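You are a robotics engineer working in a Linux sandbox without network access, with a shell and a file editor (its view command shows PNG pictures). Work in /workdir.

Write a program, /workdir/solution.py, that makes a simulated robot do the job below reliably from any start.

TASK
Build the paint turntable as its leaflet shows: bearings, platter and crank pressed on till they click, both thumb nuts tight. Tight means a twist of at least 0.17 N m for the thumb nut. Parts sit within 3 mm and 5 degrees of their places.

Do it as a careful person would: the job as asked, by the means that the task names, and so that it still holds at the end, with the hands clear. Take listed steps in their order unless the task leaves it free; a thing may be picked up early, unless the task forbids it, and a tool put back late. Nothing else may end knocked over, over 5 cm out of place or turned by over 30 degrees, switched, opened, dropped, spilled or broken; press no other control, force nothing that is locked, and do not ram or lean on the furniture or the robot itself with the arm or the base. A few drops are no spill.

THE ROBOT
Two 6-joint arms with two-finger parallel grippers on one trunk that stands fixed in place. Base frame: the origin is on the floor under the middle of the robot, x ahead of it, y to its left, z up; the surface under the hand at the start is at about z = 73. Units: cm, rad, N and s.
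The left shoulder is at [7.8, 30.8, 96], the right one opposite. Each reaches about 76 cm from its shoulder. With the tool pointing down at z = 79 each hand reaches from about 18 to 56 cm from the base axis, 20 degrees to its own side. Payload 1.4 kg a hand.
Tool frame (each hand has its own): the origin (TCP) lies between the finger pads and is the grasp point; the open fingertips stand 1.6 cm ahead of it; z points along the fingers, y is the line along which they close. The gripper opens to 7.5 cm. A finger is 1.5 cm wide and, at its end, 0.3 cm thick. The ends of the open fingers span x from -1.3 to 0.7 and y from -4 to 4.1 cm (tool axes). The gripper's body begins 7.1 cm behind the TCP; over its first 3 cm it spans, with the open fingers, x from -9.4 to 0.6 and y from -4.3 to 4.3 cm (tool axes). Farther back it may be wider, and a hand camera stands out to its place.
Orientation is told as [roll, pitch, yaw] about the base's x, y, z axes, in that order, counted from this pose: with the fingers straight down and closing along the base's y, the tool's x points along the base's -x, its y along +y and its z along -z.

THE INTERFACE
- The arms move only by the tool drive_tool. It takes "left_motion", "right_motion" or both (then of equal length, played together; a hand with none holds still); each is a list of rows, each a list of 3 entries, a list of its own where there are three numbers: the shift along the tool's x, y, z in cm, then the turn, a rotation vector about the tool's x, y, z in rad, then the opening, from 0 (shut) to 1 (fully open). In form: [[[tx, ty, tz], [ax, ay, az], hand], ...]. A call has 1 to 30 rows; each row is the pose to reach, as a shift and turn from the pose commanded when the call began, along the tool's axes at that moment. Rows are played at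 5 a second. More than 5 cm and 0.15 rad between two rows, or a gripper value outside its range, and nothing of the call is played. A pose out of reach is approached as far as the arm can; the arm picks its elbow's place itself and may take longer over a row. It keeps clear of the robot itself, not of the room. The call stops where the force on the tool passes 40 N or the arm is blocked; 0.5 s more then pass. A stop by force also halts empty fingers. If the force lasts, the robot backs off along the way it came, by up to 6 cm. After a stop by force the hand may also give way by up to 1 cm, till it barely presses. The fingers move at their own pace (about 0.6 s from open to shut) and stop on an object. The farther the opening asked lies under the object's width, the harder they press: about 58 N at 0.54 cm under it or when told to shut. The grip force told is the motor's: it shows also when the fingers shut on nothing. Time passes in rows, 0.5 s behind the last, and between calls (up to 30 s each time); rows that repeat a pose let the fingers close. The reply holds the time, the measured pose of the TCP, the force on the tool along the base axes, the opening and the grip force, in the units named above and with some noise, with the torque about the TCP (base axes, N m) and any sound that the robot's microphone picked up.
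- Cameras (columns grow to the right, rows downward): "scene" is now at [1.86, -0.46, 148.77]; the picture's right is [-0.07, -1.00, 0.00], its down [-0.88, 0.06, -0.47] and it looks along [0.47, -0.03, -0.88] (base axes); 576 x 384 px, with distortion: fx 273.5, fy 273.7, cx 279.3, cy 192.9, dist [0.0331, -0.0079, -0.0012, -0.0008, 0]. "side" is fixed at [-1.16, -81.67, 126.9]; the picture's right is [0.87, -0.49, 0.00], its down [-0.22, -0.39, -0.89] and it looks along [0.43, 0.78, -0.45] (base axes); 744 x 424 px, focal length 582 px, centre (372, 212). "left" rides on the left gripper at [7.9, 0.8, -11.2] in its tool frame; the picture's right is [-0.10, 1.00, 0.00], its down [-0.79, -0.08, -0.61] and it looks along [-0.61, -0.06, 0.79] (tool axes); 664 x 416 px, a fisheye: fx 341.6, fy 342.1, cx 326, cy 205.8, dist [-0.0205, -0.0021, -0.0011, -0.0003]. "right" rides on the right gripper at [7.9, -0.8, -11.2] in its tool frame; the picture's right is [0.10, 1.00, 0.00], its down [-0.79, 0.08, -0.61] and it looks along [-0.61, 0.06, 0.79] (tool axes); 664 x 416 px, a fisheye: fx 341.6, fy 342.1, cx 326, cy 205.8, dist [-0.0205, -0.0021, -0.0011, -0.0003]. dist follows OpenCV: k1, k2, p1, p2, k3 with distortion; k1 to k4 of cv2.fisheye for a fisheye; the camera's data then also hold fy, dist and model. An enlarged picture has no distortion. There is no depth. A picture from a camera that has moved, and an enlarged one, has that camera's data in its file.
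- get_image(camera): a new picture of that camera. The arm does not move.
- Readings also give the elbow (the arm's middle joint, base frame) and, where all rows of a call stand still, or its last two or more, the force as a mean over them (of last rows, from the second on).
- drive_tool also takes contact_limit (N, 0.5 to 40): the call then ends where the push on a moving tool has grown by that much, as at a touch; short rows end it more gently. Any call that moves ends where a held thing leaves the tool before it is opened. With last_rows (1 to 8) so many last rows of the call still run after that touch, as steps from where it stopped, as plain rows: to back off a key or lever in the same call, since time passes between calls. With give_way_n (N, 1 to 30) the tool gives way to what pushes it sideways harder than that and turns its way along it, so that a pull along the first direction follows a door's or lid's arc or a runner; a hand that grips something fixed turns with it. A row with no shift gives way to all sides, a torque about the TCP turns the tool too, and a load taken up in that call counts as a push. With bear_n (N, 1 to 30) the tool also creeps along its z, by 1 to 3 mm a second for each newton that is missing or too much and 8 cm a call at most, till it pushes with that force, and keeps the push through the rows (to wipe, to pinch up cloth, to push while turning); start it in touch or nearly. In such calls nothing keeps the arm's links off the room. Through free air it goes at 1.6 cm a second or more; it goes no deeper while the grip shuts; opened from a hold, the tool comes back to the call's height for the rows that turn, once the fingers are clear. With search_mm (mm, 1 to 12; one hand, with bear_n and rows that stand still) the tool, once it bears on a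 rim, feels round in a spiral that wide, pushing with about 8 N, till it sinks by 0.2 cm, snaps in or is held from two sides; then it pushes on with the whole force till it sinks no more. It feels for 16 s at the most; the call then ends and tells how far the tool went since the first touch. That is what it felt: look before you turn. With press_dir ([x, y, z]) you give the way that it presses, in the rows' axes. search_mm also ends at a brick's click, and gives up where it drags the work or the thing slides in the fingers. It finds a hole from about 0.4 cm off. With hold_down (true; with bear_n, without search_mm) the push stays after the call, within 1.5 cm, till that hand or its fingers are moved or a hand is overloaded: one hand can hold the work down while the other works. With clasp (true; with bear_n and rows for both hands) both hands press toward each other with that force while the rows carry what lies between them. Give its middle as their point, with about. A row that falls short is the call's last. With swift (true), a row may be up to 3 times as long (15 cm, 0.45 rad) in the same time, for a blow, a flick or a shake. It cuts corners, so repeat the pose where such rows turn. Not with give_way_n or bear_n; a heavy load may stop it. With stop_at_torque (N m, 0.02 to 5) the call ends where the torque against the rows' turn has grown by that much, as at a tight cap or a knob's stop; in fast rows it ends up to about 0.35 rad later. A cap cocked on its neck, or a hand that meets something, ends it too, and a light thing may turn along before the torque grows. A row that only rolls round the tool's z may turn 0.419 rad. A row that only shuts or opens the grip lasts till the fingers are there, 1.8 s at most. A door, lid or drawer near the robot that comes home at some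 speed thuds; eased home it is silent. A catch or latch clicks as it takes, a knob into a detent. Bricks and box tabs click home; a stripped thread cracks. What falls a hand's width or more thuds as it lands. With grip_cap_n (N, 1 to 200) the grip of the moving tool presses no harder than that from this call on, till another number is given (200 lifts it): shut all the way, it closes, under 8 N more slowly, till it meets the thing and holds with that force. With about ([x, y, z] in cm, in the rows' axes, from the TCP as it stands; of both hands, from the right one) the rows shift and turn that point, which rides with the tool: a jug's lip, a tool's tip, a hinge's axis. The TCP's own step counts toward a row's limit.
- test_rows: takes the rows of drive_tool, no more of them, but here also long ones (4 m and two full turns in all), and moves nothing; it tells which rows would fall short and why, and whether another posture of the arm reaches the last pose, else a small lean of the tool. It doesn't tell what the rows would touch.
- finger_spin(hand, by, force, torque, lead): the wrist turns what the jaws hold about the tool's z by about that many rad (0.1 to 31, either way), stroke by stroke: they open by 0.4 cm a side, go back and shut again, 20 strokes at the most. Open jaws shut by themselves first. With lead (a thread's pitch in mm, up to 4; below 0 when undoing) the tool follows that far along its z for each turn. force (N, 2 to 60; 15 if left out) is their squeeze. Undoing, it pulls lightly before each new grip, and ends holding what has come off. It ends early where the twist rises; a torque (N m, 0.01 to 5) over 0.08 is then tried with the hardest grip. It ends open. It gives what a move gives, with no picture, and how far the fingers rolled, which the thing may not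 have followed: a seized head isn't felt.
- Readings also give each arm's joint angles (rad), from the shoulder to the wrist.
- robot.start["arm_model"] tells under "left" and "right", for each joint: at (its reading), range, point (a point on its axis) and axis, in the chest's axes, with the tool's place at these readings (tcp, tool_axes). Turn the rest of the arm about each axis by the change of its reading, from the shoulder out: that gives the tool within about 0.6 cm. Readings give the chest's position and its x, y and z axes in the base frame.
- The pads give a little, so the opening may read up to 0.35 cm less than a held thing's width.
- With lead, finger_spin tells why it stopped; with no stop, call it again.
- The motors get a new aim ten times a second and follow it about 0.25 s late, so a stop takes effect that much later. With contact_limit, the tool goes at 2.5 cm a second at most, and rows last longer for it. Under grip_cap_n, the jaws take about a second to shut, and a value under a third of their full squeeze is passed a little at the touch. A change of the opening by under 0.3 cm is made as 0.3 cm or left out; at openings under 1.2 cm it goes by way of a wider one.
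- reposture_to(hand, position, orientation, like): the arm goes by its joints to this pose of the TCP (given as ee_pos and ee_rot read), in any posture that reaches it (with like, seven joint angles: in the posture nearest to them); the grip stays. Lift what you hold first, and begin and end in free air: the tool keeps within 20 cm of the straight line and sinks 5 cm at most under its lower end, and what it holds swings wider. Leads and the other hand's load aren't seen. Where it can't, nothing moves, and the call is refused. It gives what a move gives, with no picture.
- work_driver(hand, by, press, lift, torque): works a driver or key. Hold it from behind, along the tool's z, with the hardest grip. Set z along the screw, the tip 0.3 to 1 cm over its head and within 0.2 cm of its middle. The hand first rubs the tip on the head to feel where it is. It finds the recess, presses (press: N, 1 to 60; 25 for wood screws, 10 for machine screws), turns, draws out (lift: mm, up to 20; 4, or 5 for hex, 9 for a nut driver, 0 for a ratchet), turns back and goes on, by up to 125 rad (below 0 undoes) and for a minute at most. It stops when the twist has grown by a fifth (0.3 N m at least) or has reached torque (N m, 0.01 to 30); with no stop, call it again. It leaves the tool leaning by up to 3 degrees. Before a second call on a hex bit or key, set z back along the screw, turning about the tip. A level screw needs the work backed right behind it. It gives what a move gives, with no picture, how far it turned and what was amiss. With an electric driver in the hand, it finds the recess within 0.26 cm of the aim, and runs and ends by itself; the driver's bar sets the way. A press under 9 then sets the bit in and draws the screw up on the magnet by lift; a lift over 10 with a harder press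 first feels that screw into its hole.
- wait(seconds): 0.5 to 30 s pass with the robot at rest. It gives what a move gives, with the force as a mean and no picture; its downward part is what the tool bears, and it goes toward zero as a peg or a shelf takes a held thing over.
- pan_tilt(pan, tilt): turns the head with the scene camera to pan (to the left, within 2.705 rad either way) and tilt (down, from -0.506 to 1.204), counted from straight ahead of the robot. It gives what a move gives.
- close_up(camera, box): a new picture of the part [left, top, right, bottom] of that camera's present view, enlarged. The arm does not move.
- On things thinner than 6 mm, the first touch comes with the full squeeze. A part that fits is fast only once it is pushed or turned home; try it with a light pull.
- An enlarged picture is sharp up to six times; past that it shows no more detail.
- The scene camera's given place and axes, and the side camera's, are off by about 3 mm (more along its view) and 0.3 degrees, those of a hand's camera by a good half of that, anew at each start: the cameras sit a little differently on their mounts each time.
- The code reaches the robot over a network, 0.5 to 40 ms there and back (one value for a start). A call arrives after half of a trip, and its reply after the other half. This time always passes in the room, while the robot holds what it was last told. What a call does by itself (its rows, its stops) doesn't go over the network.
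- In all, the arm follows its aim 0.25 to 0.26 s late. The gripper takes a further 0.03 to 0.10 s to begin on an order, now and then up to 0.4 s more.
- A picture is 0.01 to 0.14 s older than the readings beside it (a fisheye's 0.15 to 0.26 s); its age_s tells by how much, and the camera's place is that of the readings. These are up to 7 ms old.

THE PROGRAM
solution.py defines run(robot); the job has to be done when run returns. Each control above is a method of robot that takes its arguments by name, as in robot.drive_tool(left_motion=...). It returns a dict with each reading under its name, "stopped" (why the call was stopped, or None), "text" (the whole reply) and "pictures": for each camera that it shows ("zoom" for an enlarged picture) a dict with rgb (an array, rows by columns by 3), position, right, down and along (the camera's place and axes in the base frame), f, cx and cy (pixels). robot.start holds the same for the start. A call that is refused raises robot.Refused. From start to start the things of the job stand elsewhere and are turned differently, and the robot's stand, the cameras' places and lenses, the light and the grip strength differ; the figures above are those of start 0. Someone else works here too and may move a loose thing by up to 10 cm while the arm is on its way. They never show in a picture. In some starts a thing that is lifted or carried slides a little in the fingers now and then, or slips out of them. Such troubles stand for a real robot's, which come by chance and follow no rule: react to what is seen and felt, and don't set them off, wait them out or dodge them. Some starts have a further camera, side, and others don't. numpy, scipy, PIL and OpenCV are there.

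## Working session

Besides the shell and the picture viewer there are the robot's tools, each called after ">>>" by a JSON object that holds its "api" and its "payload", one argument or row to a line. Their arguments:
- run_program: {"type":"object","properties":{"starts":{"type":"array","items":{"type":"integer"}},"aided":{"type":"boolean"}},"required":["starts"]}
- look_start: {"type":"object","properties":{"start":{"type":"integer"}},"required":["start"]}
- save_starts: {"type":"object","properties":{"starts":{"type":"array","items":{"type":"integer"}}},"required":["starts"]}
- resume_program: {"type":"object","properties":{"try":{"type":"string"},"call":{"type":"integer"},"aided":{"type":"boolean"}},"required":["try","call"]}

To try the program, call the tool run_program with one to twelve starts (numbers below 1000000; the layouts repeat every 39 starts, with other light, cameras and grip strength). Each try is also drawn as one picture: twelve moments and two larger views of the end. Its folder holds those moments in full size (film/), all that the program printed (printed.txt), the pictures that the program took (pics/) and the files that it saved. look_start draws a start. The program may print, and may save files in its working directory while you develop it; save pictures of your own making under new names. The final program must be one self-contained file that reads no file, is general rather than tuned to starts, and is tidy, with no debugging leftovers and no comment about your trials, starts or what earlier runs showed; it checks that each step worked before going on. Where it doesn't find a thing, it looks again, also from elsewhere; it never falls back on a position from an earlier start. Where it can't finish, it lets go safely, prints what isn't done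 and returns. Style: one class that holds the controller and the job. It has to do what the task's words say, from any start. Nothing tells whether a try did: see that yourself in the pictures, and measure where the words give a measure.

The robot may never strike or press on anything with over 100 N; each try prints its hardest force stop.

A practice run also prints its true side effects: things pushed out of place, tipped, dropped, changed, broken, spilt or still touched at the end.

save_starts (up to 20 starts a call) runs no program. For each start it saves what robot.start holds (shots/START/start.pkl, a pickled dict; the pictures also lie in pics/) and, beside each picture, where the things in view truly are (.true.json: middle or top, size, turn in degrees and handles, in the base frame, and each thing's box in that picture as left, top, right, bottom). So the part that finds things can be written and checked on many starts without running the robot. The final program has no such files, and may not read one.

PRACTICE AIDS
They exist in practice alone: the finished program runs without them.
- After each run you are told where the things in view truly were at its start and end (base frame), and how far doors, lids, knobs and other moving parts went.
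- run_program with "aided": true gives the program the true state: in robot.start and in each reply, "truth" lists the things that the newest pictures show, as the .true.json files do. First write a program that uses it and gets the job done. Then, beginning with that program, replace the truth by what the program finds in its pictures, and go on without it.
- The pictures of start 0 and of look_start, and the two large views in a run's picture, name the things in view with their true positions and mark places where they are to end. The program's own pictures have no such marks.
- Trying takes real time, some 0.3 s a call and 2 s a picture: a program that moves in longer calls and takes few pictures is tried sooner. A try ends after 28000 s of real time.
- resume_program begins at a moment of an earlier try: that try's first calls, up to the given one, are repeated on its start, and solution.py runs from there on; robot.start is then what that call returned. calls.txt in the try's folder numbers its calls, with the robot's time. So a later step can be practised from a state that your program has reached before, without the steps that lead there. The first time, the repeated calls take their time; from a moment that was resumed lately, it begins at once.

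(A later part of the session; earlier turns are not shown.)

```bash
cd /workdir && cat src/30_vision* src/35_survey*
```

```text
# ---------------------------------------------------------------- fitting a shape to a picture

def make_view(picture, camera):
    """An enlarged (undistorted) picture with the pose of its camera."""
    return SimpleNamespace(image=cv2.GaussianBlur(picture['rgb'].astype(np.float32), (0, 0), 0.7), camera=camera,
                           f=float(picture['f']), centre=np.array([picture['cx'], picture['cy']], float))


def camera_of(picture):
    axes = np.array([picture['right'], picture['down'], picture['along']]).T
    return pose(picture['position'], Rotation.from_matrix(axes).as_rotvec())


def shrunk(view, factor):
    if factor > 0.8:
        return view
    image = cv2.resize(view.image, None, fx=factor, fy=factor, interpolation=cv2.INTER_AREA)
    return SimpleNamespace(image=image, camera=view.camera, f=view.f * factor, centre=(view.centre + 0.5) * factor - 0.5)


def window(view, points, margin):
    """The part of a view that shows these points and so many cm around them."""
    points = apply(inv(view.camera), points)
    flat, size = pixels(view, points), np.array(view.image.shape[1::-1])
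    pad = margin * view.f / max(np.median(points[:, 2]), 5) + 16
    low = np.clip(flat.min(0) - pad, 0, size - 32).astype(int)
    high = np.clip(flat.max(0) + pad, low + 32, size).astype(int)
    return SimpleNamespace(image=view.image[low[1]:high[1], low[0]:high[0]], camera=view.camera, f=view.f,
                           centre=view.centre - low)


def pixels(view, points):
    """Where points given in the camera's frame appear."""
    return view.centre + view.f * points[..., :2] / np.maximum(points[..., 2:], 0.5)


def ray_to_level(view, pixel, height):
    """The point at this height that appears at this pixel."""
    ray = view.camera[:3, :3] @ np.r_[(pixel - view.centre) / view.f, 1]
    return view.camera[:3, 3] + ray * (height - view.camera[2, 3]) / ray[2]


def tone_of(colours, tone):
    """A weighted sum of the colours' logarithms; its steps do not depend on colour cast or exposure."""
    return np.log(colours + 12) @ np.asarray(tone, np.float32)


def sample(image, places):
    places = places.astype(np.float32)
    return cv2.remap(image, places[..., 0], places[..., 1], cv2.INTER_LINEAR, borderMode=cv2.BORDER_REPLICATE)


def paint(view, place, pieces, mask=None):
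    """Draws pieces into a mask. Returns it with the corners of each piece's outline, in the camera's frame."""
    if mask is None:
        mask = np.zeros(view.image.shape[:2], np.uint8)
    to_camera, loops = inv(view.camera) @ place, []
    for piece in pieces:
        corners = apply(to_camera, piece)
        flat = pixels(view, corners).astype(np.float32)
        order = cv2.convexHull(flat, returnPoints=False)[:, 0]
        cv2.fillConvexPoly(mask, np.round(flat[order] * 16).astype(np.int32), 1, cv2.LINE_8, 4)
        loops.append(corners[order])
    return mask, loops


def outline(view, place, patches, hidden=None):
    """Points on the visible borders of a thing's patches: camera-frame points, outward normals and tones."""
    height, width = view.image.shape[:2]
    found, eye = [np.zeros((0, 8))], apply(inv(place), view.camera[:3, 3])
    for patch in patches:
        if patch.facing * (eye - patch.pieces[0][0])[2] < 0.2 * abs(patch.facing) * norm(eye):
            continue
        mask, loops = paint(view, place, patch.pieces)
        begin, end = np.vstack(loops), np.vstack([np.roll(loop, -1, 0) for loop in loops])
        length = np.r_[0, np.cumsum(norm(end - begin, axis=1))]
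        step = max(2.5 * np.median(begin[:, 2]) / view.f, length[-1] / (150 + 40 * len(loops)))
        along = np.arange(step / 2, length[-1], step)
        side = np.searchsorted(length, along) - 1
        share = (along - length[side]) / (length[side + 1] - length[side])
        points = begin[side] + share[:, None] * (end - begin)[side]
        flat = pixels(view, points)
        tangent = pixels(view, points + 1e-3 * (end - begin)[side]) - flat
        normal = tangent[:, ::-1] * [1, -1] / (norm(tangent, axis=1, keepdims=True) + 1e-12)
        keep = (flat > 3).all(1) & (flat < [width - 4, height - 4]).all(1) & (points[:, 2] > 2)
        points, flat, normal = points[keep], flat[keep], normal[keep]
        cover = paint(view, place, patch.behind, None if hidden is None else hidden.copy())[0]
        outer, inner = (np.round(flat + shift * normal).astype(int)[:, ::-1].T for shift in (2, -2))
        keep = (mask[tuple(outer)] | cover[tuple(outer)] | cover[tuple(inner)]) == 0
        if patch.within:
            keep &= paint(view, place, patch.within)[0][tuple(inner)] > 0
        found.append(np.c_[points, normal, np.tile(patch.tone, (len(points), 1))][keep])
    found = np.vstack(found)
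    return found[:, :3], found[:, 3:5], found[:, 5:]


def find_edges(view, flat, normal, tones, reach):
    """For each border point, the offset along its normal of the best edge and that edge's strength (0 to 1)."""
    offsets = np.arange(-reach - 2, reach + 2.01, 0.5)
    colours = sample(view.image, flat[:, None] + offsets[:, None] * normal[:, None])
    tone = np.einsum('ijk,ik->ij', np.log(colours + 12), tones)
    slope = norm(colours[:, 2:-4] - colours[:, 4:-2], axis=2) + norm(colours[:, 1:-5] - colours[:, 5:-1], axis=2)
    drop = np.maximum(tone[:, :-6] - tone[:, 6:], 0)
    drop = np.where(tones.any(1)[:, None], drop, slope / 250)
    strength = drop / (drop + 0.12) * slope / (slope + 12)
    offsets = offsets[3:-3]
    peak = (slope[:, 1:-1] >= slope[:, :-2]) & (slope[:, 1:-1] > slope[:, 2:])
    best = np.argmax(peak * (strength * np.exp(-0.5 * (offsets / reach) ** 2))[:, 1:-1], 1) + 1
    rows = np.arange(len(flat))
    before, top, after = (slope[rows, best + k] for k in (-1, 0, 1))
    fine = np.clip(0.5 * (before - after) / np.minimum(before - 2 * top + after, -1e-6), -1, 1)
    return offsets[best] + 0.5 * fine, strength[rows, best] * peak[rows, best - 1]


def refine(view, place, patches, prior, spread, hidden=None, reaches=(5, 3, 2, 2)):
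    """Moves a pose until the outline lies on the picture's edges, weighed against a prior pose.

    spread holds the prior's standard deviations along and about its own axes.
    Returns the pose, the share of the outline that edges bear out, and the number of border points seen.
    """
    score, count = 0.0, 0
    for reach in reaches:
        points, normal, tones = outline(view, place, patches, hidden)
        if len(points) < 12:
            return place, 0.0, 0
        offset, strength = find_edges(view, pixels(view, points), normal, tones, reach)
        goal = (pixels(view, points) * normal).sum(1) + offset
        local = apply(inv(place) @ view.camera, points)
        for _ in range(4):
            to_camera = inv(view.camera) @ place
            points = apply(to_camera, local)
            miss = goal - (pixels(view, points) * normal).sum(1)
            pull = np.c_[normal, -(normal * points[:, :2]).sum(1) / points[:, 2]] * (view.f / points[:, 2:])
            pull = pull @ to_camera[:3, :3]
            jacobian = np.c_[pull, np.cross(local, pull)]
            weight = strength / (1 + (miss / (0.3 * reach)) ** 2) / (0.4 * reach ** 2)
            stiffness = 1 / np.asarray(spread) ** 2
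            step = np.linalg.solve(jacobian.T @ (jacobian * weight[:, None]) + np.diag(stiffness),
                                   jacobian.T @ (weight * miss) - stiffness * twist(inv(prior) @ place))
            place = place @ pose(step[:3], step[3:])
        score, count = float(np.mean(strength * np.exp(-0.5 * (miss / 0.9) ** 2))), len(points)
    return place, score, count


def slide(view, place, patches, reach, hidden=None):
    """The shift across the line of sight, up to reach, that puts the outline best on the picture's edges."""
    points, normal, tones = outline(view, place, patches, hidden)
    if len(points) < 12:
        return place, 0.0
    depth = np.median(points[:, 2])
    span = int(reach * view.f / depth) + 1
    flat = np.round(pixels(view, points)).astype(int)
    low, high = flat.min(0), flat.max(0) + 1
    pad = span + 3
    around = cv2.copyMakeBorder(view.image, pad, pad, pad, pad, cv2.BORDER_REPLICATE)
    around = cv2.GaussianBlur(around[low[1]:high[1] + 2 * pad, low[0]:high[0] + 2 * pad], (0, 0), 0.9)
    total = np.zeros((2 * span + 1, 2 * span + 1), np.float32)
    for tone in np.unique(tones[tones.any(1)], axis=0):
        shade = tone_of(around, tone)
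        field = np.dstack([cv2.Sobel(shade, -1, 1, 0), cv2.Sobel(shade, -1, 0, 1)])[3:-3, 3:-3]
        field /= norm(field, axis=2, keepdims=True) + 0.25
        template = np.zeros((high[1] - low[1], high[0] - low[0], 2), np.float32)
        chosen = (tones == tone).all(1)
        np.add.at(template, tuple((flat[chosen] - low)[:, ::-1].T), -normal[chosen])
        total += cv2.matchTemplate(field, template, cv2.TM_CCORR) / len(points)
    shifts = np.arange(-span, span + 1)
    total *= 1 - 0.15 * (shifts ** 2 + shifts[:, None] ** 2) / span ** 2
    _, score, _, best = cv2.minMaxLoc(total)
    shift = view.camera[:3, :3] @ np.r_[(np.array(best) - span) * depth / view.f, 0]
    return pose(shift) @ place, score


def seen_aside(view, place, shifted):
    """A pose swung about the camera till it appears where the shifted one does."""
    first, second = (each[:3, 3] - view.camera[:3, 3] for each in (place, shifted))
    swing = pose(view.camera[:3, 3], np.cross(first / norm(first), second / norm(second)))
    return swing @ pose(-view.camera[:3, 3]) @ place


def distinct(found, corners):
    """Fits from the best down, without those that repeat a better one or score under half of the best."""
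    found, kept = sorted(found, key=lambda entry: -entry[1]), []
    for entry in found:
        if entry[1] >= found[0][1] / 2 and all(np.abs(apply(entry[0] - other[0], corners)).max() > 0.05 for other in kept):
            kept.append(entry)
    return kept


def fit(view, guesses, patches, reach, spread, blockers=()):
    """The best fit of a thing among guesses that may be off by reach. blockers are (pose, pieces) in the way."""
    depth = apply(inv(view.camera), guesses[0][:3, 3])[2]
    corners = np.vstack([piece for patch in patches for piece in patch.pieces])
    view = window(view, np.vstack([apply(guess, corners) for guess in guesses]), reach + 0.3)
    levels = [shrunk(view, depth / view.f / size) for size in (0.07, 0.035, 0.018)]
    masks = []
    for each in levels:
        mask = np.zeros(each.image.shape[:2], np.uint8)
        for place, pieces in blockers:
            paint(each, place, pieces, mask)
        margin = 2 * int(0.08 * each.f / depth + 1) + 1
        masks.append(cv2.dilate(mask, np.ones((margin, margin), np.uint8)))
    slid = sorted(((*slide(levels[0], guess, patches, reach, masks[0]), guess) for guess in guesses),
                  key=lambda entry: -entry[1])
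    starts = [(place, guess, (4, 2.5, 2)) for place, _, guess in slid[:4]]
    if norm(np.ptp(corners, axis=0)) * max(spread[3:]) > 0.9:
        starts += [(start, guess, reaches) for place, guess, _ in starts for start in (place, seen_aside(view, guess, place))
                   for reaches in ((8, 6, 4, 3, 2), (14, 11, 8, 6, 4, 3, 2))]
    starts.append((guesses[0], guesses[0], (4, 2.5, 2)))
    found = [(*refine(levels[0], place, patches, guess, spread, masks[0], reaches), guess) for place, guess, reaches in starts]
    for k in (1, 2):
        if levels[k].f > levels[k - 1].f:
            found = [(*refine(levels[k], place, patches, guess, spread, masks[k], (3, 2, 2)), guess)
                     for place, _, _, guess in distinct(found, corners)[:5 - 2 * k]]
    place, score, count, _ = max(found, key=lambda entry: entry[1])
    return SimpleNamespace(place=place, score=score, count=count)


def mosaic(pictures):
    """Joins enlarged pictures from one resting camera into one view."""
    f = float(np.mean([picture['f'] for picture in pictures]))
    sizes = [np.array(picture['rgb'].shape[1::-1]) for picture in pictures]
    centres = [np.array([picture['cx'], picture['cy']]) for picture in pictures]
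    low = np.min([-centre * f / picture['f'] for centre, picture in zip(centres, pictures)], 0)
    high = np.max([(size - centre) * f / picture['f'] for size, centre, picture in zip(sizes, centres, pictures)], 0)
    size = tuple(int(extent) for extent in high - low)
    total = np.zeros(size[::-1] + (4,), np.float32)
    for centre, picture in zip(centres, pictures):
        rows, columns = (np.minimum(np.arange(n), np.arange(n)[::-1]) for n in picture['rgb'].shape[:2])
        weight = np.outer(rows, columns)[..., None].astype(np.float32)
        scale = f / picture['f']
        total += cv2.warpAffine(np.dstack([picture['rgb'] * weight, weight]), np.c_[scale * np.eye(2), -low - scale * centre], size)
    joined = {'rgb': total[..., :3] / np.maximum(total[..., 3:], 1e-3), 'f': f, 'cx': -low[0], 'cy': -low[1]}
    return make_view(joined, camera_of(pictures[0]))



# ---------------------------------------------------------------- finding the kit on the table

CELL, GRID_ORIGIN, GRID_SHAPE = 0.25, np.array([5.0, -75.0]), (340, 520)
WALL = 30.0  # the height given to what stands behind the kit
GRID = np.dstack(np.meshgrid(*map(np.arange, GRID_SHAPE), indexing='ij')) * CELL + GRID_ORIGIN


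def disc(radius):
    return cv2.getStructuringElement(cv2.MORPH_ELLIPSE, (2 * round(radius) + 1,) * 2)


def morphed(mask, operation, radius):
    """A grid mask eroded, dilated, opened or closed by a radius in cm."""
    return cv2.morphologyEx(mask.astype(np.uint8), operation, disc(radius / CELL)) > 0


def areas_over(mask, area):
    """The connected areas of a grid mask that are larger than area, with their holes filled."""
    loops = cv2.findContours(mask.astype(np.uint8), cv2.RETR_EXTERNAL, cv2.CHAIN_APPROX_SIMPLE)[0]
    large = [loop for loop in loops if cv2.contourArea(loop) * CELL ** 2 > area]
    return cv2.drawContours(np.zeros(GRID_SHAPE, np.uint8), large, -1, 1, -1) > 0


def from_above(view, image, height):
    """An image as it would appear on the grid if all that it shows lay so high above the table; 0 outside it."""
    points = apply(inv(view.camera), np.dstack([GRID, np.full(GRID_SHAPE, TABLE + height)]))
    return cv2.remap(image, pixels(view, points).astype(np.float32), None, cv2.INTER_LINEAR)


def against_table(view):
    """How much more yellow, red and dark than the table each pixel is."""
    tones = tone_of(view.image, np.array([YELLOW, RED, DARK]).T)
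    above = from_above(view, tones, 0)
    seen = above.any(2)
    nearest = np.argsort(norm((GRID[seen] - [50, -15]) * [1, 0.72], axis=1))[:28000]
    return tones - np.median(above[seen][nearest], axis=0)


def coloured(tones, kind):
    return ((tones > kind.colour[:, 0]) & (tones < kind.colour[:, 1])).all(-1)


def spots(view, tones, kind, allowed, count):
    """The places that stand out most in a part's colour and size, each with the heading of its length."""
    length, width, height = kind.spot
    leading = np.abs(kind.colour.mean(1)).argmax()
    strength = from_above(view, np.sqrt(np.abs(tones[..., leading])) * coloured(tones, kind), height)
    span = np.arange(-int(length / CELL * 0.5 + 6), int(length / CELL * 0.5 + 6) + 1) * CELL
    x, y = np.meshgrid(span, span, indexing='ij')
    headings, responses = np.arange(0, np.pi, 4 * DEG if length > width else np.pi), []
    for angle in headings:
        along, across = x * np.cos(angle) + y * np.sin(angle), y * np.cos(angle) - x * np.sin(angle)
        beyond = np.maximum(np.abs(along) - length / 2, np.abs(across) - width / 2) if length > width \
            else np.hypot(x, y) - width / 2
        inner, outer = beyond < 0, (beyond > 0.2) & (beyond < 1.2)
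        responses.append(cv2.filter2D(strength, -1, inner / inner.sum() - outer / outer.sum()))
    response, found = np.max(responses, 0) * allowed, []
    while len(found) < count and response.max() > 0.06:
        cell = np.unravel_index(response.argmax(), GRID_SHAPE)
        found.append((np.r_[GRID[cell], TABLE + height], headings[np.argmax([each[cell] for each in responses])]))
        response[norm(GRID - GRID[cell], axis=2) < max(0.6 * length, 2)] = 0
    return found


def attitudes(kind, length):
    """Ways in which a part may rest, in groups from likely to unlikely."""
    def around(count, tip, rolls=(0,)):
        return [spin(2 * np.pi * k / count) @ pose(turn=(tip * DEG, 0, 0)) @ spin(roll)
                for k in range(count) for roll in rolls]

    if kind in (BASE, COVER):
        return [[spin(length), spin(length + np.pi)]]
    if kind is CRANK:
        return [around(24, 90, (-0.12, np.pi + 0.12)) + around(24, 0), around(24, 180) + around(24, 135, (np.pi / 2,))]
    if kind in GEARS:
        rolls, rim = (0, kind.period / 2), kind.corners[:, 0].max() - 0.45
        on_stub, on_top = np.degrees(np.arctan2([1.03, kind.height - 2.2], rim))
        return [around(1, 0, np.arange(3) * kind.period / 3) + around(6, on_stub / 2, rolls) + around(12, on_stub, rolls),
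                around(16, 90, rolls) + around(16, 180 - on_top, rolls)]
    if kind in (BEARING, SLEEVE):
        return [around(1, 0), around(24, 89) + around(8, 25)]
    return [around(1, 0), around(1, 180), around(24, 90) + around(8, 25) + around(8, 155)]


def cell_of(points):
    """The grid's row and column under each point."""
    cells = np.clip(np.round((points[..., :2] - GRID_ORIGIN) / CELL).astype(int), 0, np.array(GRID_SHAPE) - 1)
    return cells[..., 0], cells[..., 1]


def floor_under(view, point, ground):
    """The level on which a thing stands that would be at this point if it stood on the table."""
    pixel = pixels(view, apply(inv(view.camera), point))
    rises = [rise for rise in np.arange(0.2, 8, 0.2) if ground[cell_of(ray_to_level(view, pixel, point[2] + rise))] > rise - 0.1]
    return TABLE + max(rises, default=0)


def resting(view, kind, turn, point, floor):
    """The pose with this turn that stands on the floor and has its middle in line with point."""
    corners = apply(turn, kind.corners - kind.middle)
    middle = ray_to_level(view, pixels(view, apply(inv(view.camera), point)), floor - corners[:, 2].min())
    return pose(middle) @ turn @ pose(-kind.middle)


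def sighting(view, tones, kind, point, length, floor, blockers):
    """The best fit of a part near a point. Its score counts both the outline and the colour inside it."""
    best = None
    for turns in attitudes(kind, length):
        guesses = [resting(view, kind, turn, point, floor) for turn in turns]
        tip = 0.1 if len(turns) > 2 else 0.02
        match = fit(view, guesses, kind.patches, 1.2, [0.8, 0.8, 0.8, tip, tip, 0.1], blockers)
        inside = paint(view, match.place, kind.patches[0].pieces)[0]
        if kind is BEARING:
            inside &= 1 - paint(view, match.place, kind.patches[1].pieces)[0]
        for place, pieces in blockers:
            inside &= 1 - paint(view, place, pieces)[0]
        match.score *= min(1, coloured(tones[inside > 0], kind).sum() / (0.7 * inside.sum() + 20))
        if best is None or match.score > best.score + 0.05:
            best = match
        if best.score > max(0.42, kind.least + 0.08) or best.score < 0.1 and kind not in GEARS:
            break
    best.place = resting(view, kind, pose(turn=twist(best.place)[3:]), apply(best.place, kind.middle), floor)
    return best


def find_kit(view, tones, wanted, known, ground, rest):
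    """Fits for as many of the wanted parts as can be seen.

    known holds the (pose, pieces) of things to pass over, ground the heights of what a part may lie on, and rest
    the least height at which the cover lies.
    """
    pale = morphed(from_above(view, tones[..., 0], 0) < -0.15, cv2.MORPH_OPEN, 0.5)
    allowed = morphed(~areas_over(pale, 400), cv2.MORPH_DILATE, 1.5) & (np.abs(GRID - [46, -5]) < [31, 55]).all(2) & (ground < WALL)
    found, known = [], list(known)
    for kind in wanted:
        hidden = np.zeros(tones.shape[:2], np.uint8)
        for place, pieces in known:
            paint(view, place, pieces, hidden)
        best = None
        for point, length in spots(view, tones * (1 - cv2.dilate(hidden, disc(2))[..., None]), kind, allowed, 6):
            floor = max(floor_under(view, point, ground), TABLE + rest * (kind is COVER))
            match = sighting(view, tones, kind, point, length, floor, known)
            if match.score > (best.score if best else kind.least):
                best = match
            if best and best.score > kind.least + 0.08:
                break
        if best:
            found.append(SimpleNamespace(kind=kind, place=best.place, seat=None, score=best.score))
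            known.append((best.place, kind.pieces))
    return found


def clutter_map(view, tones, known):
    """The height of all else on the table, as far as one view bounds it, and where the table is bare."""
    yellow, red, dark = np.moveaxis(cv2.GaussianBlur(tones, (0, 0), 1.5), 2, 0)
    parts = np.zeros(tones.shape[:2], np.uint8)
    for place, pieces in known:
        paint(view, place, pieces, parts)
    others = cv2.dilate(parts, disc(7)) == 0
    tall = ((yellow < -0.16) | (red > 0.3)) & others
    odd = tall | ((yellow + 2 * red > 0.24) | (dark > 0.7)) & others

    def at(mask, height):
        return from_above(view, mask.astype(np.float32), height) > 0.4

    bare = areas_over(at(~odd, 0), 1000) & at(~odd, 0)
    depth = np.cumsum(bare, 0) * CELL
    standing = depth > 3
    for height in (0, 1.5):
        solid = morphed(morphed(at(odd, height) & (depth > 3), cv2.MORPH_OPEN, 0.25), cv2.MORPH_CLOSE, 0.75)
        solid |= at(~others, height) & morphed(solid, cv2.MORPH_CLOSE, 3.5)
        standing &= areas_over(solid, 5)
    heights = 1.7 * standing.astype(np.float32)
    for height in range(3, 11):
        standing &= at(tall, height)
        heights[standing] = height + 0.2
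    wall = morphed(areas_over(at(tall, 0), 200) & (depth > 20), cv2.MORPH_OPEN, 2)
    heights[np.cumsum(wall, 0) > 0] = WALL
    return heights, bare
```

```bash
cd /workdir && cat src/40_planning* src/50_control*
```

```text
# ---------------------------------------------------------------- room for the hand

MARGINS = np.array([0, 0.25, 0.5, 0.75, 1.0, 1.5, 2.0, 3.0])
HOVER = 5.5
TILTS = np.array([-25, -16, -8, 0, 8, 16, 24, 32, 40, 46]) * DEG
TIPS = np.array([[x, y, 1.6] for x in (-0.55, 0.62) for y in (-0.5, 0.5)])


def solids_of(parts):
    return [(part.place, part.kind.bulk) for part in parts]


def raised(heights, things):
    """A height map with the (pose, pieces) of things added."""
    heights = heights.copy()
    for place, pieces in things:
        for piece in pieces:
            corners = apply(place, piece)
            cells = cv2.convexHull(np.round((corners[:, 1::-1] - GRID_ORIGIN[::-1]) / CELL * 16).astype(np.int32))
            mask = cv2.fillConvexPoly(np.zeros(GRID_SHAPE, np.uint8), cells, 1, cv2.LINE_8, 4) > 0
            heights[mask] = np.maximum(heights[mask], corners[:, 2].max() - TABLE)
    return heights


def widened(heights):
    """A height map grown by each of the margins; the bare table does not count."""
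    heights = np.where(heights > 0, heights, -9).astype(np.float32)
    return np.dstack([cv2.dilate(heights, disc(margin / CELL)) for margin in MARGINS])


def gaps(obstacles, tools, points):
    """For each tool pose, the distance of each of the hand's points from the obstacles, and its height."""
    points = carried(tools, points)
    heights = points[..., 2] - TABLE
    rows, columns = cell_of(points)
    near = heights < obstacles[rows, columns, -1] + MARGINS[-1]
    above = np.maximum(heights[near][:, None] - obstacles[rows[near], columns[near]], 0)
    distances = np.full(heights.shape, MARGINS[-1])
    distances[near] = np.minimum(np.hypot(above, MARGINS).min(1), MARGINS[-1])
    return distances, heights


def platform_gaps(arm, angles, points):
    """For each set of readings, how much more room the hand has from the robot's platform than the robot demands."""
    beyond = (carried(forward(arm, angles)[0], points) - arm.origin)[..., ::2] - PLATFORM_EDGE
    return (norm(np.maximum(beyond, 0), axis=2) + np.minimum(beyond.max(2), 0) - np.where(points[:, 0] > 2, 1.1, 1.7)).min(1)


def off_table(tools, width, part=None):
    """Tool poses raised as far as needed to keep the fingertips off the table, whose height a part on it tells best."""
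    table = min(apply(part.place, part.kind.corners)[:, 2].min(), TABLE + 0.3) if part else TABLE
    tools = np.array(tools).reshape(-1, 4, 4)
    lowest = (tools[:, 2, :3] @ (TIPS * [1, width, 1]).T).min(1) + tools[:, 2, 3]
    tools[:, 2, 3] += np.maximum(table + 0.22 - lowest, 0)
    return tools


def rate(arm, tools, opening, obstacles):
    """The cost of each tool pose (infinite if the arm can't take it and rise from it) and its joint angles."""
    costs, angles = np.full(len(tools), np.inf), np.zeros((len(tools), 6))
    wrists = tools[:, :3, 3] - 24 * tools[:, :3, 2] - 4.4 * tools[:, :3, 0]
    chosen = np.flatnonzero((tools[:, 2, 2] < -0.3) & (norm(wrists[:, :2] - arm.points[0, :2], axis=1) < 58))
    if len(chosen):
        angles[chosen], room = solve_joints(arm, tools[chosen], offset=arm.offset)
        chosen, room = chosen[room > 0.05], room[room > 0.05]
    if len(chosen):
        above, room_above = solve_joints(arm, pose(HOVER * UP) @ tools[chosen], angles[chosen], arm.offset)
        points = hand_points(opening)
        spare = np.minimum(platform_gaps(arm, angles[chosen], points[::3]), platform_gaps(arm, above, points[::3]))
        room = np.minimum(np.minimum(room, room_above + 0.03), 0.05 + spare / 5)
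        distances, heights = gaps(obstacles, tools[chosen], points)
        distances = np.where(points[:, 2] < 0.6, np.minimum(distances, np.maximum(heights, 0)), distances)
        costs[chosen] = (0.5 * np.exp(-distances / 0.22).sum(1) + 6 * np.exp(-distances.min(1) / 0.3)
                         + 40 * (distances.min(1) < 0.1) + 4 * np.exp(-room / 0.08) + np.where(room > 0.05, 0, np.inf)
                         + 4 * np.exp((0.5 - above[:, 2]) / 0.2))
    return costs, angles


def grip_pose(kind, place, heading, tilt):
    """The tool's pose in a part's frame, with the pads on the part and the fingertips no lower than it allows."""
    drop = max((TIPS - PAD) @ [np.sin(tilt), 0, np.cos(tilt)])
    return tool_pose((place, 0, kind.hold.floor + drop), heading, tilt) @ pose(-PAD)


def upright_tilt(grips):
    """The tool's tilt at which a part that has this pose in the tool's frame stands most upright."""
    return np.arctan2(-grips[..., 0, 2], -grips[..., 2, 2])


def least_lean(grips):
    """The least lean with which a part in this grip can be set down on the table."""
    tilts = np.clip(upright_tilt(grips), -24 * DEG, 42 * DEG)
    return np.arccos(np.clip(-grips[..., 0, 2] * np.sin(tilts) - grips[..., 2, 2] * np.cos(tilts), -1, 1))


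def overturned(part):
    return lean(part.place) > part.kind.hold.settles + 5 * DEG


def opening_for(width):
    return min(width + 1.8, 7.5)


def standing_grips(part):
    """Groups of (tool poses, width, opening, cost) for the grips in which a part is put on its seat.

    If there is room, the fingers open wider than a gear's teeth, so that they cannot tip it over.
    """
    kind, width = part.kind, part.kind.hold.width
    holds = np.array([grip_pose(kind, place, heading, tilt) for place in kind.hold.places
                      for heading in kind.hold.headings or np.arange(24) * 15 * DEG for tilt in TILTS])
    tools = (part.place if kind.hold.headings else swung(part.place)) @ holds
    openings = [(opening_for(2 * kind.corners[:, 0].max() - 0.5), 0), (opening_for(width), 5)] if kind in GEARS \
        else [(opening_for(width), 0)]
    return [] if overturned(part) else [(tools, width, opening, cost) for opening, cost in openings]


def lying_grips(part):
    """Groups of (tool poses, width, opening, cost) for grips across a part that does not stand."""
    kind, axes, rolls = part.kind, part.place[:3, :3].T, [0]
    if lean(part.place) < 12 * DEG:
        return []
    if kind is CRANK:
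        spans = [([line], (x, 0, 0.8), width) for line, x, width in zip(axes, (1.23, 0, 0), (4.46, 2, 1.6)) if abs(line[2]) < 0.3]
    elif kind is COVER:
        spans = [([line], (0, 0, 0.4), width) for line, width in zip(axes[1:], (3.2, 0.8)) if abs(line[2]) < 0.3]
    else:
        radii = norm(kind.corners[:, :2], axis=1)
        lines = ring(1, 0, corners=24)[:12] if abs(axes[2, 2]) > 0.98 else [np.cross(UP, axes[2])]
        spans = [(lines, (0, 0, kind.corners[radii > radii.max() - 0.02, 2].mean()), 2 * radii.max())]
        rolls = [0] if len(lines) > 1 else [0, -0.2, 0.2, -0.4, 0.4]
    return [(np.array([pose(apply(part.place, middle), roll * axes[2])
                       @ tool_pose((0, 0, 0), np.arctan2(line[1], line[0]) + side, tilt) @ pose(0.2 * UP - PAD)
                       for line in lines for side in (-np.pi / 2, np.pi / 2) for tilt in np.arange(-28, 57, 4) * DEG]),
             width, opening_for(width), 8 * abs(roll)) for lines, middle, width in spans for roll in rolls]


def moved_with(kind, tool, old, new):
    """A tool pose that follows a part from its old pose to its new one, but not a round part's turn about its axis."""
    if kind.hold.headings:
        return new @ inv(old) @ tool
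    return pose(new[:3, 3], np.cross(old[:3, 2], new[:3, 2])) @ pose(-old[:3, 3]) @ tool


def squared(kind, grip, pivot):
    """A part's pose in the tool's frame once the pads have centred its pivot and turned it flat against them."""
    if kind.hold.headings:
        across = grip[:3, np.abs(grip[1, :3]).argmax()]
        across = across * np.sign(across[1])
    else:
        across, pivot = np.array([0, 1, 0]) - grip[1, 2] * grip[:3, 2], pivot * UP
    pivot = apply(grip, pivot)
    return pose(pivot * [1, 0, 1], np.cross(across / norm(across), [0, 1, 0])) @ pose(-pivot) @ grip


def sits(step, local):
    """Whether a part with this pose on the base is at its place, or started there if it has yet to be driven home."""
    allowance = step.entry - step.seat[2, 3] - 0.1 if step.kind in (NUT, *CLICKING) else 0.25
    return local is not None and abs(local[2, 3] - step.seat[2, 3]) < allowance and lean(local) < 0.1


def tight(twists):
    """Whether these readings of a nut's twist, good to about 0.06 N m each, bear out the 0.17 N m that is asked."""
    second, highest = sorted([0, 0, *twists])[-2:]
    return highest > 0.27 or second > 0.2


HEAD_POSES = 2 * [(-0.12, 1.04), (-0.12, 1.12), (0.1, 1.0), (-0.3, 1.0), (-0.12, 0.96)]
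CROWDED = 45  # a grip that costs more would touch something
STROKE_STEP, STROKE_OPENING = 7.5 * DEG, 3.8
THREADED = 1.5  # turns after which a nut cannot be lifted off


class Setback(Exception):
    """A step did not work and may be tried again."""


class Builder:
    """Controls both arms and carries out the job."""

    def __init__(self, robot):
        self.robot, self.step, self.clicked = robot, None, False
        self.arms = [make_arm(name, robot.start) for name in ('right', 'left')]
        self.take_readings(robot.start)
        self.lenses = robot.start['pictures']
        for arm in self.arms:
            arm.mount = inv(self.tool_of(arm)) @ camera_of(self.lenses[arm.name])
        self.base, self.parts, self.fixtures = None, [], []
        self.clutter, self.bare = np.zeros(GRID_SHAPE), None
        self.steps = [SimpleNamespace(kind=kind, seat=pose((x, 0, z)), entry=entry, part=None, done=False, doubted=False,
                                      turns=0.0, idle=[], twists=[]) for kind, x, z, entry in LEAFLET]

    # ------------------------------------------------------------ moving

    def take_readings(self, reply):
        self.reply = reply
        self.clicked |= 'snap' in reply['text']
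        for arm in self.arms:
            turn = Rotation.from_euler('xyz', reply[arm.name + '_ee_rot']) * Rotation.from_rotvec((0, np.pi, 0))
            tool = pose(reply[arm.name + '_ee_pos'] + arm.origin, turn.as_rotvec())
            arm.read = solve_joints(arm, tool, np.array(reply[arm.name + '_joint angles'])[JOINTS])[0][0]
            arm.width = reply[arm.name + '_grip_width']

    def tool_of(self, arm):
        """Where the tool truly is, by the readings and the calibration."""
        return forward(arm, arm.read + arm.offset)[0]

    def speeds_of(self, arm, point):
        """How a point that rides with the tool shifts and turns with each joint."""
        tool, jacobian = forward(arm, arm.read + arm.offset)
        jacobian[:3] += np.cross(jacobian[3:], point - tool[:3, 3], axis=0)
        return jacobian

    def play(self, arm, aims, opening=None, squeeze=FULL_GRIP):
        """Commands the joint angles of each row in turn."""
        if opening is not None:
            arm.opening = float(np.clip(opening, 0, 7.5))
        options, arm.squeeze = {} if squeeze == arm.squeeze else {'grip_cap_n': squeeze}, squeeze
        for first in range(0, len(aims), 30):
            chunk = np.clip(aims[first:first + 30], *arm.stops.T)
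            steps = [twist(step) for step in inv(forward(arm, arm.aim)[0]) @ forward(arm, chunk)[0]]
            rows = [[step[:3].tolist(), step[3:].tolist(), arm.opening / 7.5] for step in steps]
            self.take_readings(self.robot.drive_tool(**{arm.name + '_motion': rows}, **options))
            if self.reply['stopped'] or 'out of reach' in self.reply['text']:
                arm.aim = arm.read.copy()
                raise Setback(f"the {arm.name} arm stopped: {self.reply['stopped'] or 'out of reach'}")
            arm.aim = chunk[-1]

    def paced(self, arm, aims, speed):
        """Rows from the present aim through these aims, easing in and out, with the tool no faster than speed."""
        aims = np.array([arm.aim, *aims])
        tools = forward(arm, aims)[0]
        shifts = norm(np.diff(tools[:, :3, 3], axis=0), axis=1)
        turns = Rotation.from_matrix(tools[1:, :3, :3] @ tools[:-1, :3, :3].transpose(0, 2, 1)).magnitude()
        swings = np.abs(np.diff(aims, axis=0))[:, :5].max(1)
        cost = np.max([shifts / (0.2 * speed), turns / 0.125, swings / (0.009 * speed)], 0)
        cost = np.r_[0, np.cumsum(cost + 1e-9)]
        count = int(cost[-1] + 1) + (cost[-1] > 1.5)
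        steps = np.minimum(1, np.minimum(np.arange(1, count + 1), np.arange(count, 0, -1)) / 2)
        marks = np.cumsum(steps) / steps.sum() * cost[-1]
        return list(np.array([np.interp(marks, cost, joint) for joint in aims.T]).T)

    def follow(self, arm, path, speed, opening=None, free=True):
        """Takes the joints along a path, aiming ahead by what friction and sag hold back; in free air it learns these."""
        way = np.sign(np.gradient(path, axis=0)) * (np.ptp(path, axis=0) > 0.15 * DEG)
        aims = path + arm.sag + way * arm.friction
        self.play(arm, self.paced(arm, aims, speed) + [aims[-1]], opening)
        if free:
            miss = np.clip(path[-1] - arm.read, -DEG, DEG) * (np.abs(path[-1] - path[len(path) // 2]) > 0.5 * DEG)
            arm.sag += 0.4 * miss
            arm.friction += 0.12 * miss * way[-1]

    def path_through(self, arm, tools):
        """Joint readings that take the tool from where it is through these poses, or as near to them as it gets."""
        path, room = solve_joints(arm, tools, arm.read, arm.offset)
        path[0] = arm.read
        for k in np.flatnonzero(room[1:] < -0.02) + 1:
            path[k] = nearest_joints(arm, tools[k], path[k - 1])
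        return path

    def glide(self, arm, tool, speed=8.0, opening=None, free=True):
        """Moves the tool along a straight line."""
        self.follow(arm, self.path_through(arm, between(self.tool_of(arm), tool, 7)), speed, opening, free)

    def rise(self, arm, height=HOVER, speed=10.0):
        self.glide(arm, lifted(self.tool_of(arm), height), speed, free=False)

    def settle(self, arm):
        """Waits till the arm stands still."""
        for _ in range(4):
            before = self.tool_of(arm)
            self.take_readings(self.robot.wait(seconds=0.5))
            if norm((self.tool_of(arm) - before)[:3, 3]) < 0.1:
                return

    def relax(self, arm, opening=None, rows=1):
        """Aims at where the arm is, so that it presses on nothing."""
        self.play(arm, self.paced(arm, [arm.read + arm.sag], 12) + [arm.read + arm.sag] * rows, opening)

    def anchor(self, arm):
        """Makes the robot's aim known again after a stop, by sending the arm to where it is."""
        self.settle(arm)
        arm.aim = arm.read.copy()
        self.take_readings(self.robot.reposture_to(
            hand=arm.name, position=self.reply[arm.name + '_ee_pos'], orientation=self.reply[arm.name + '_ee_rot'],
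            like=self.reply[arm.name + '_joint angles']))

    def heights(self, without=None):
        """The height map of all that stands on the table."""
        things = [part for part in [self.base, *self.parts] if part is not without and all(part is not arm.held for arm in self.arms)]
        return raised(self.clutter, solids_of(things) + self.fixtures)

    def obstacles(self, without=None):
        return widened(self.heights(without))

    def parked(self, arm):
        return np.abs(arm.read - PARK).max() < 0.1

    def park(self, arms):
        for arm in arms:
            if not self.parked(arm):
                self.travel(arm, PARK)

    def travel(self, arm, goal, opening=None):
        """Goes by the joints to a pose, arching over what stands in between; the other arm makes room first."""
        if goal is not PARK:
            self.park([other for other in self.arms if other is not arm])
        shares = np.linspace(0, 1, 31)[:, None]
        path = straight = arm.read + shares * (goal - arm.read)
        if self.bare is not None:
            points, obstacles, best = hand_points(max(arm.width, opening or 0)), self.obstacles(), -np.inf
            if arm.held:
                points = np.vstack([points, apply(arm.grip, skin(arm.held.kind.bulk, 1.0))])
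            for lift, fold in ((0, 0), (0.06, 0), (0.12, 0.03), (0.2, 0.05), (0.2, 0.2), (0.32, 0.1), (0.45, 0.3)):
                arch = straight + np.sin(np.pi * shares) ** 0.6 * [0, -lift, fold, 0, 0, 0]
                distances, heights = gaps(obstacles, forward(arm, arch + arm.offset)[0], points)
                room = np.minimum(np.minimum(distances, heights - 1).min(1), 2.5 + 3 * platform_gaps(arm, arch, points))
                spare = (room - np.minimum(2.5, np.minimum(room[0] + 8 * shares, room[-1] + 8 - 8 * shares)[:, 0]))[1:-1].min()
                if spare > best + 0.05:
                    path, best = arch, spare
                if spare > -0.1:
                    break
        self.follow(arm, path, 20, opening)

    def hover(self, arm, tool, height, guess=None, opening=None):
        """Travels to so high above a tool pose."""
        self.travel(arm, solve_joints(arm, lifted(tool, height), guess, arm.offset)[0][0], opening)

    def nudge(self, arm, point, target, turn=None, lever=1, tolerance=0.03):
        """Brings a point of the tool over a target by short pulses of the wrist, which its friction turns into fine steps.

        Over means on the arc along which the shoulder alone lowers it. turn is a wanted turn about the vertical,
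        which counts as a shift at the end of lever.
        """
        first, joints = self.tool_of(arm), [3, 4] if turn is None else [3, 4, 5]
        wanted = before = None
        for _ in range(8):
            tool = self.tool_of(arm)
            now = apply(tool, point)
            speeds = self.speeds_of(arm, now)
            onto_level = np.c_[np.eye(2), -speeds[:2, 1] / speeds[2, 1]]
            error, effect = onto_level @ (target - now), onto_level @ speeds[:3, joints]
            if turn is not None:
                error = np.r_[error, lever * (turn - twist(tool @ inv(first))[5])]
                effect = np.vstack([effect, lever * speeds[5, joints]])
            if wanted is not None:
                gone = np.linalg.solve(effect, before - error)
                arm.breakaway[joints] += np.clip(np.sign(wanted) * (wanted - gone), -0.15 * DEG, 0.15 * DEG) * (wanted != 0)
                arm.breakaway = np.clip(arm.breakaway, arm.friction, arm.friction + 1.2 * DEG)
            if norm(error) < tolerance:
                return
            wanted, before = np.linalg.solve(effect, error), error
            wanted *= np.abs(wanted) * norm(effect, axis=0) > 0.4 * tolerance
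            pulse, centre = np.zeros(6), arm.read + arm.sag
            pulse[joints] = np.sign(wanted) * (arm.breakaway[joints] + np.minimum(np.abs(wanted) / 0.45, 2.2 * DEG))
            lead_in = self.paced(arm, [centre], 12) if np.abs(arm.aim - centre)[:3].max() > 0.4 * DEG else []
            self.play(arm, lead_in + [centre + pulse, centre + np.pad(wanted, (3, 3 - len(joints)))])

    def pushing(self, arm, point, force):
        """The aim with which the arm, staying where it is, pushes down at a point with this force."""
        deflection = -force * self.speeds_of(arm, point)[2] / STIFFNESS
        return arm.read + arm.sag + deflection + np.clip(deflection, -arm.friction, arm.friction)

    def lower(self, arm, depth, force=0.0):
        """Lowers the tool by the shoulder alone, which leaves the wrist as it was set."""
        speeds = self.speeds_of(arm, self.tool_of(arm)[:3, 3])[2, 1]
        aim = arm.read + arm.sag
        aim[1] -= (depth + (1 if depth >= 0 else -1) * abs(speeds) * arm.friction[1]) / speeds + force * speeds / STIFFNESS[1]
        self.play(arm, self.paced(arm, [aim], 3) + [aim])
```

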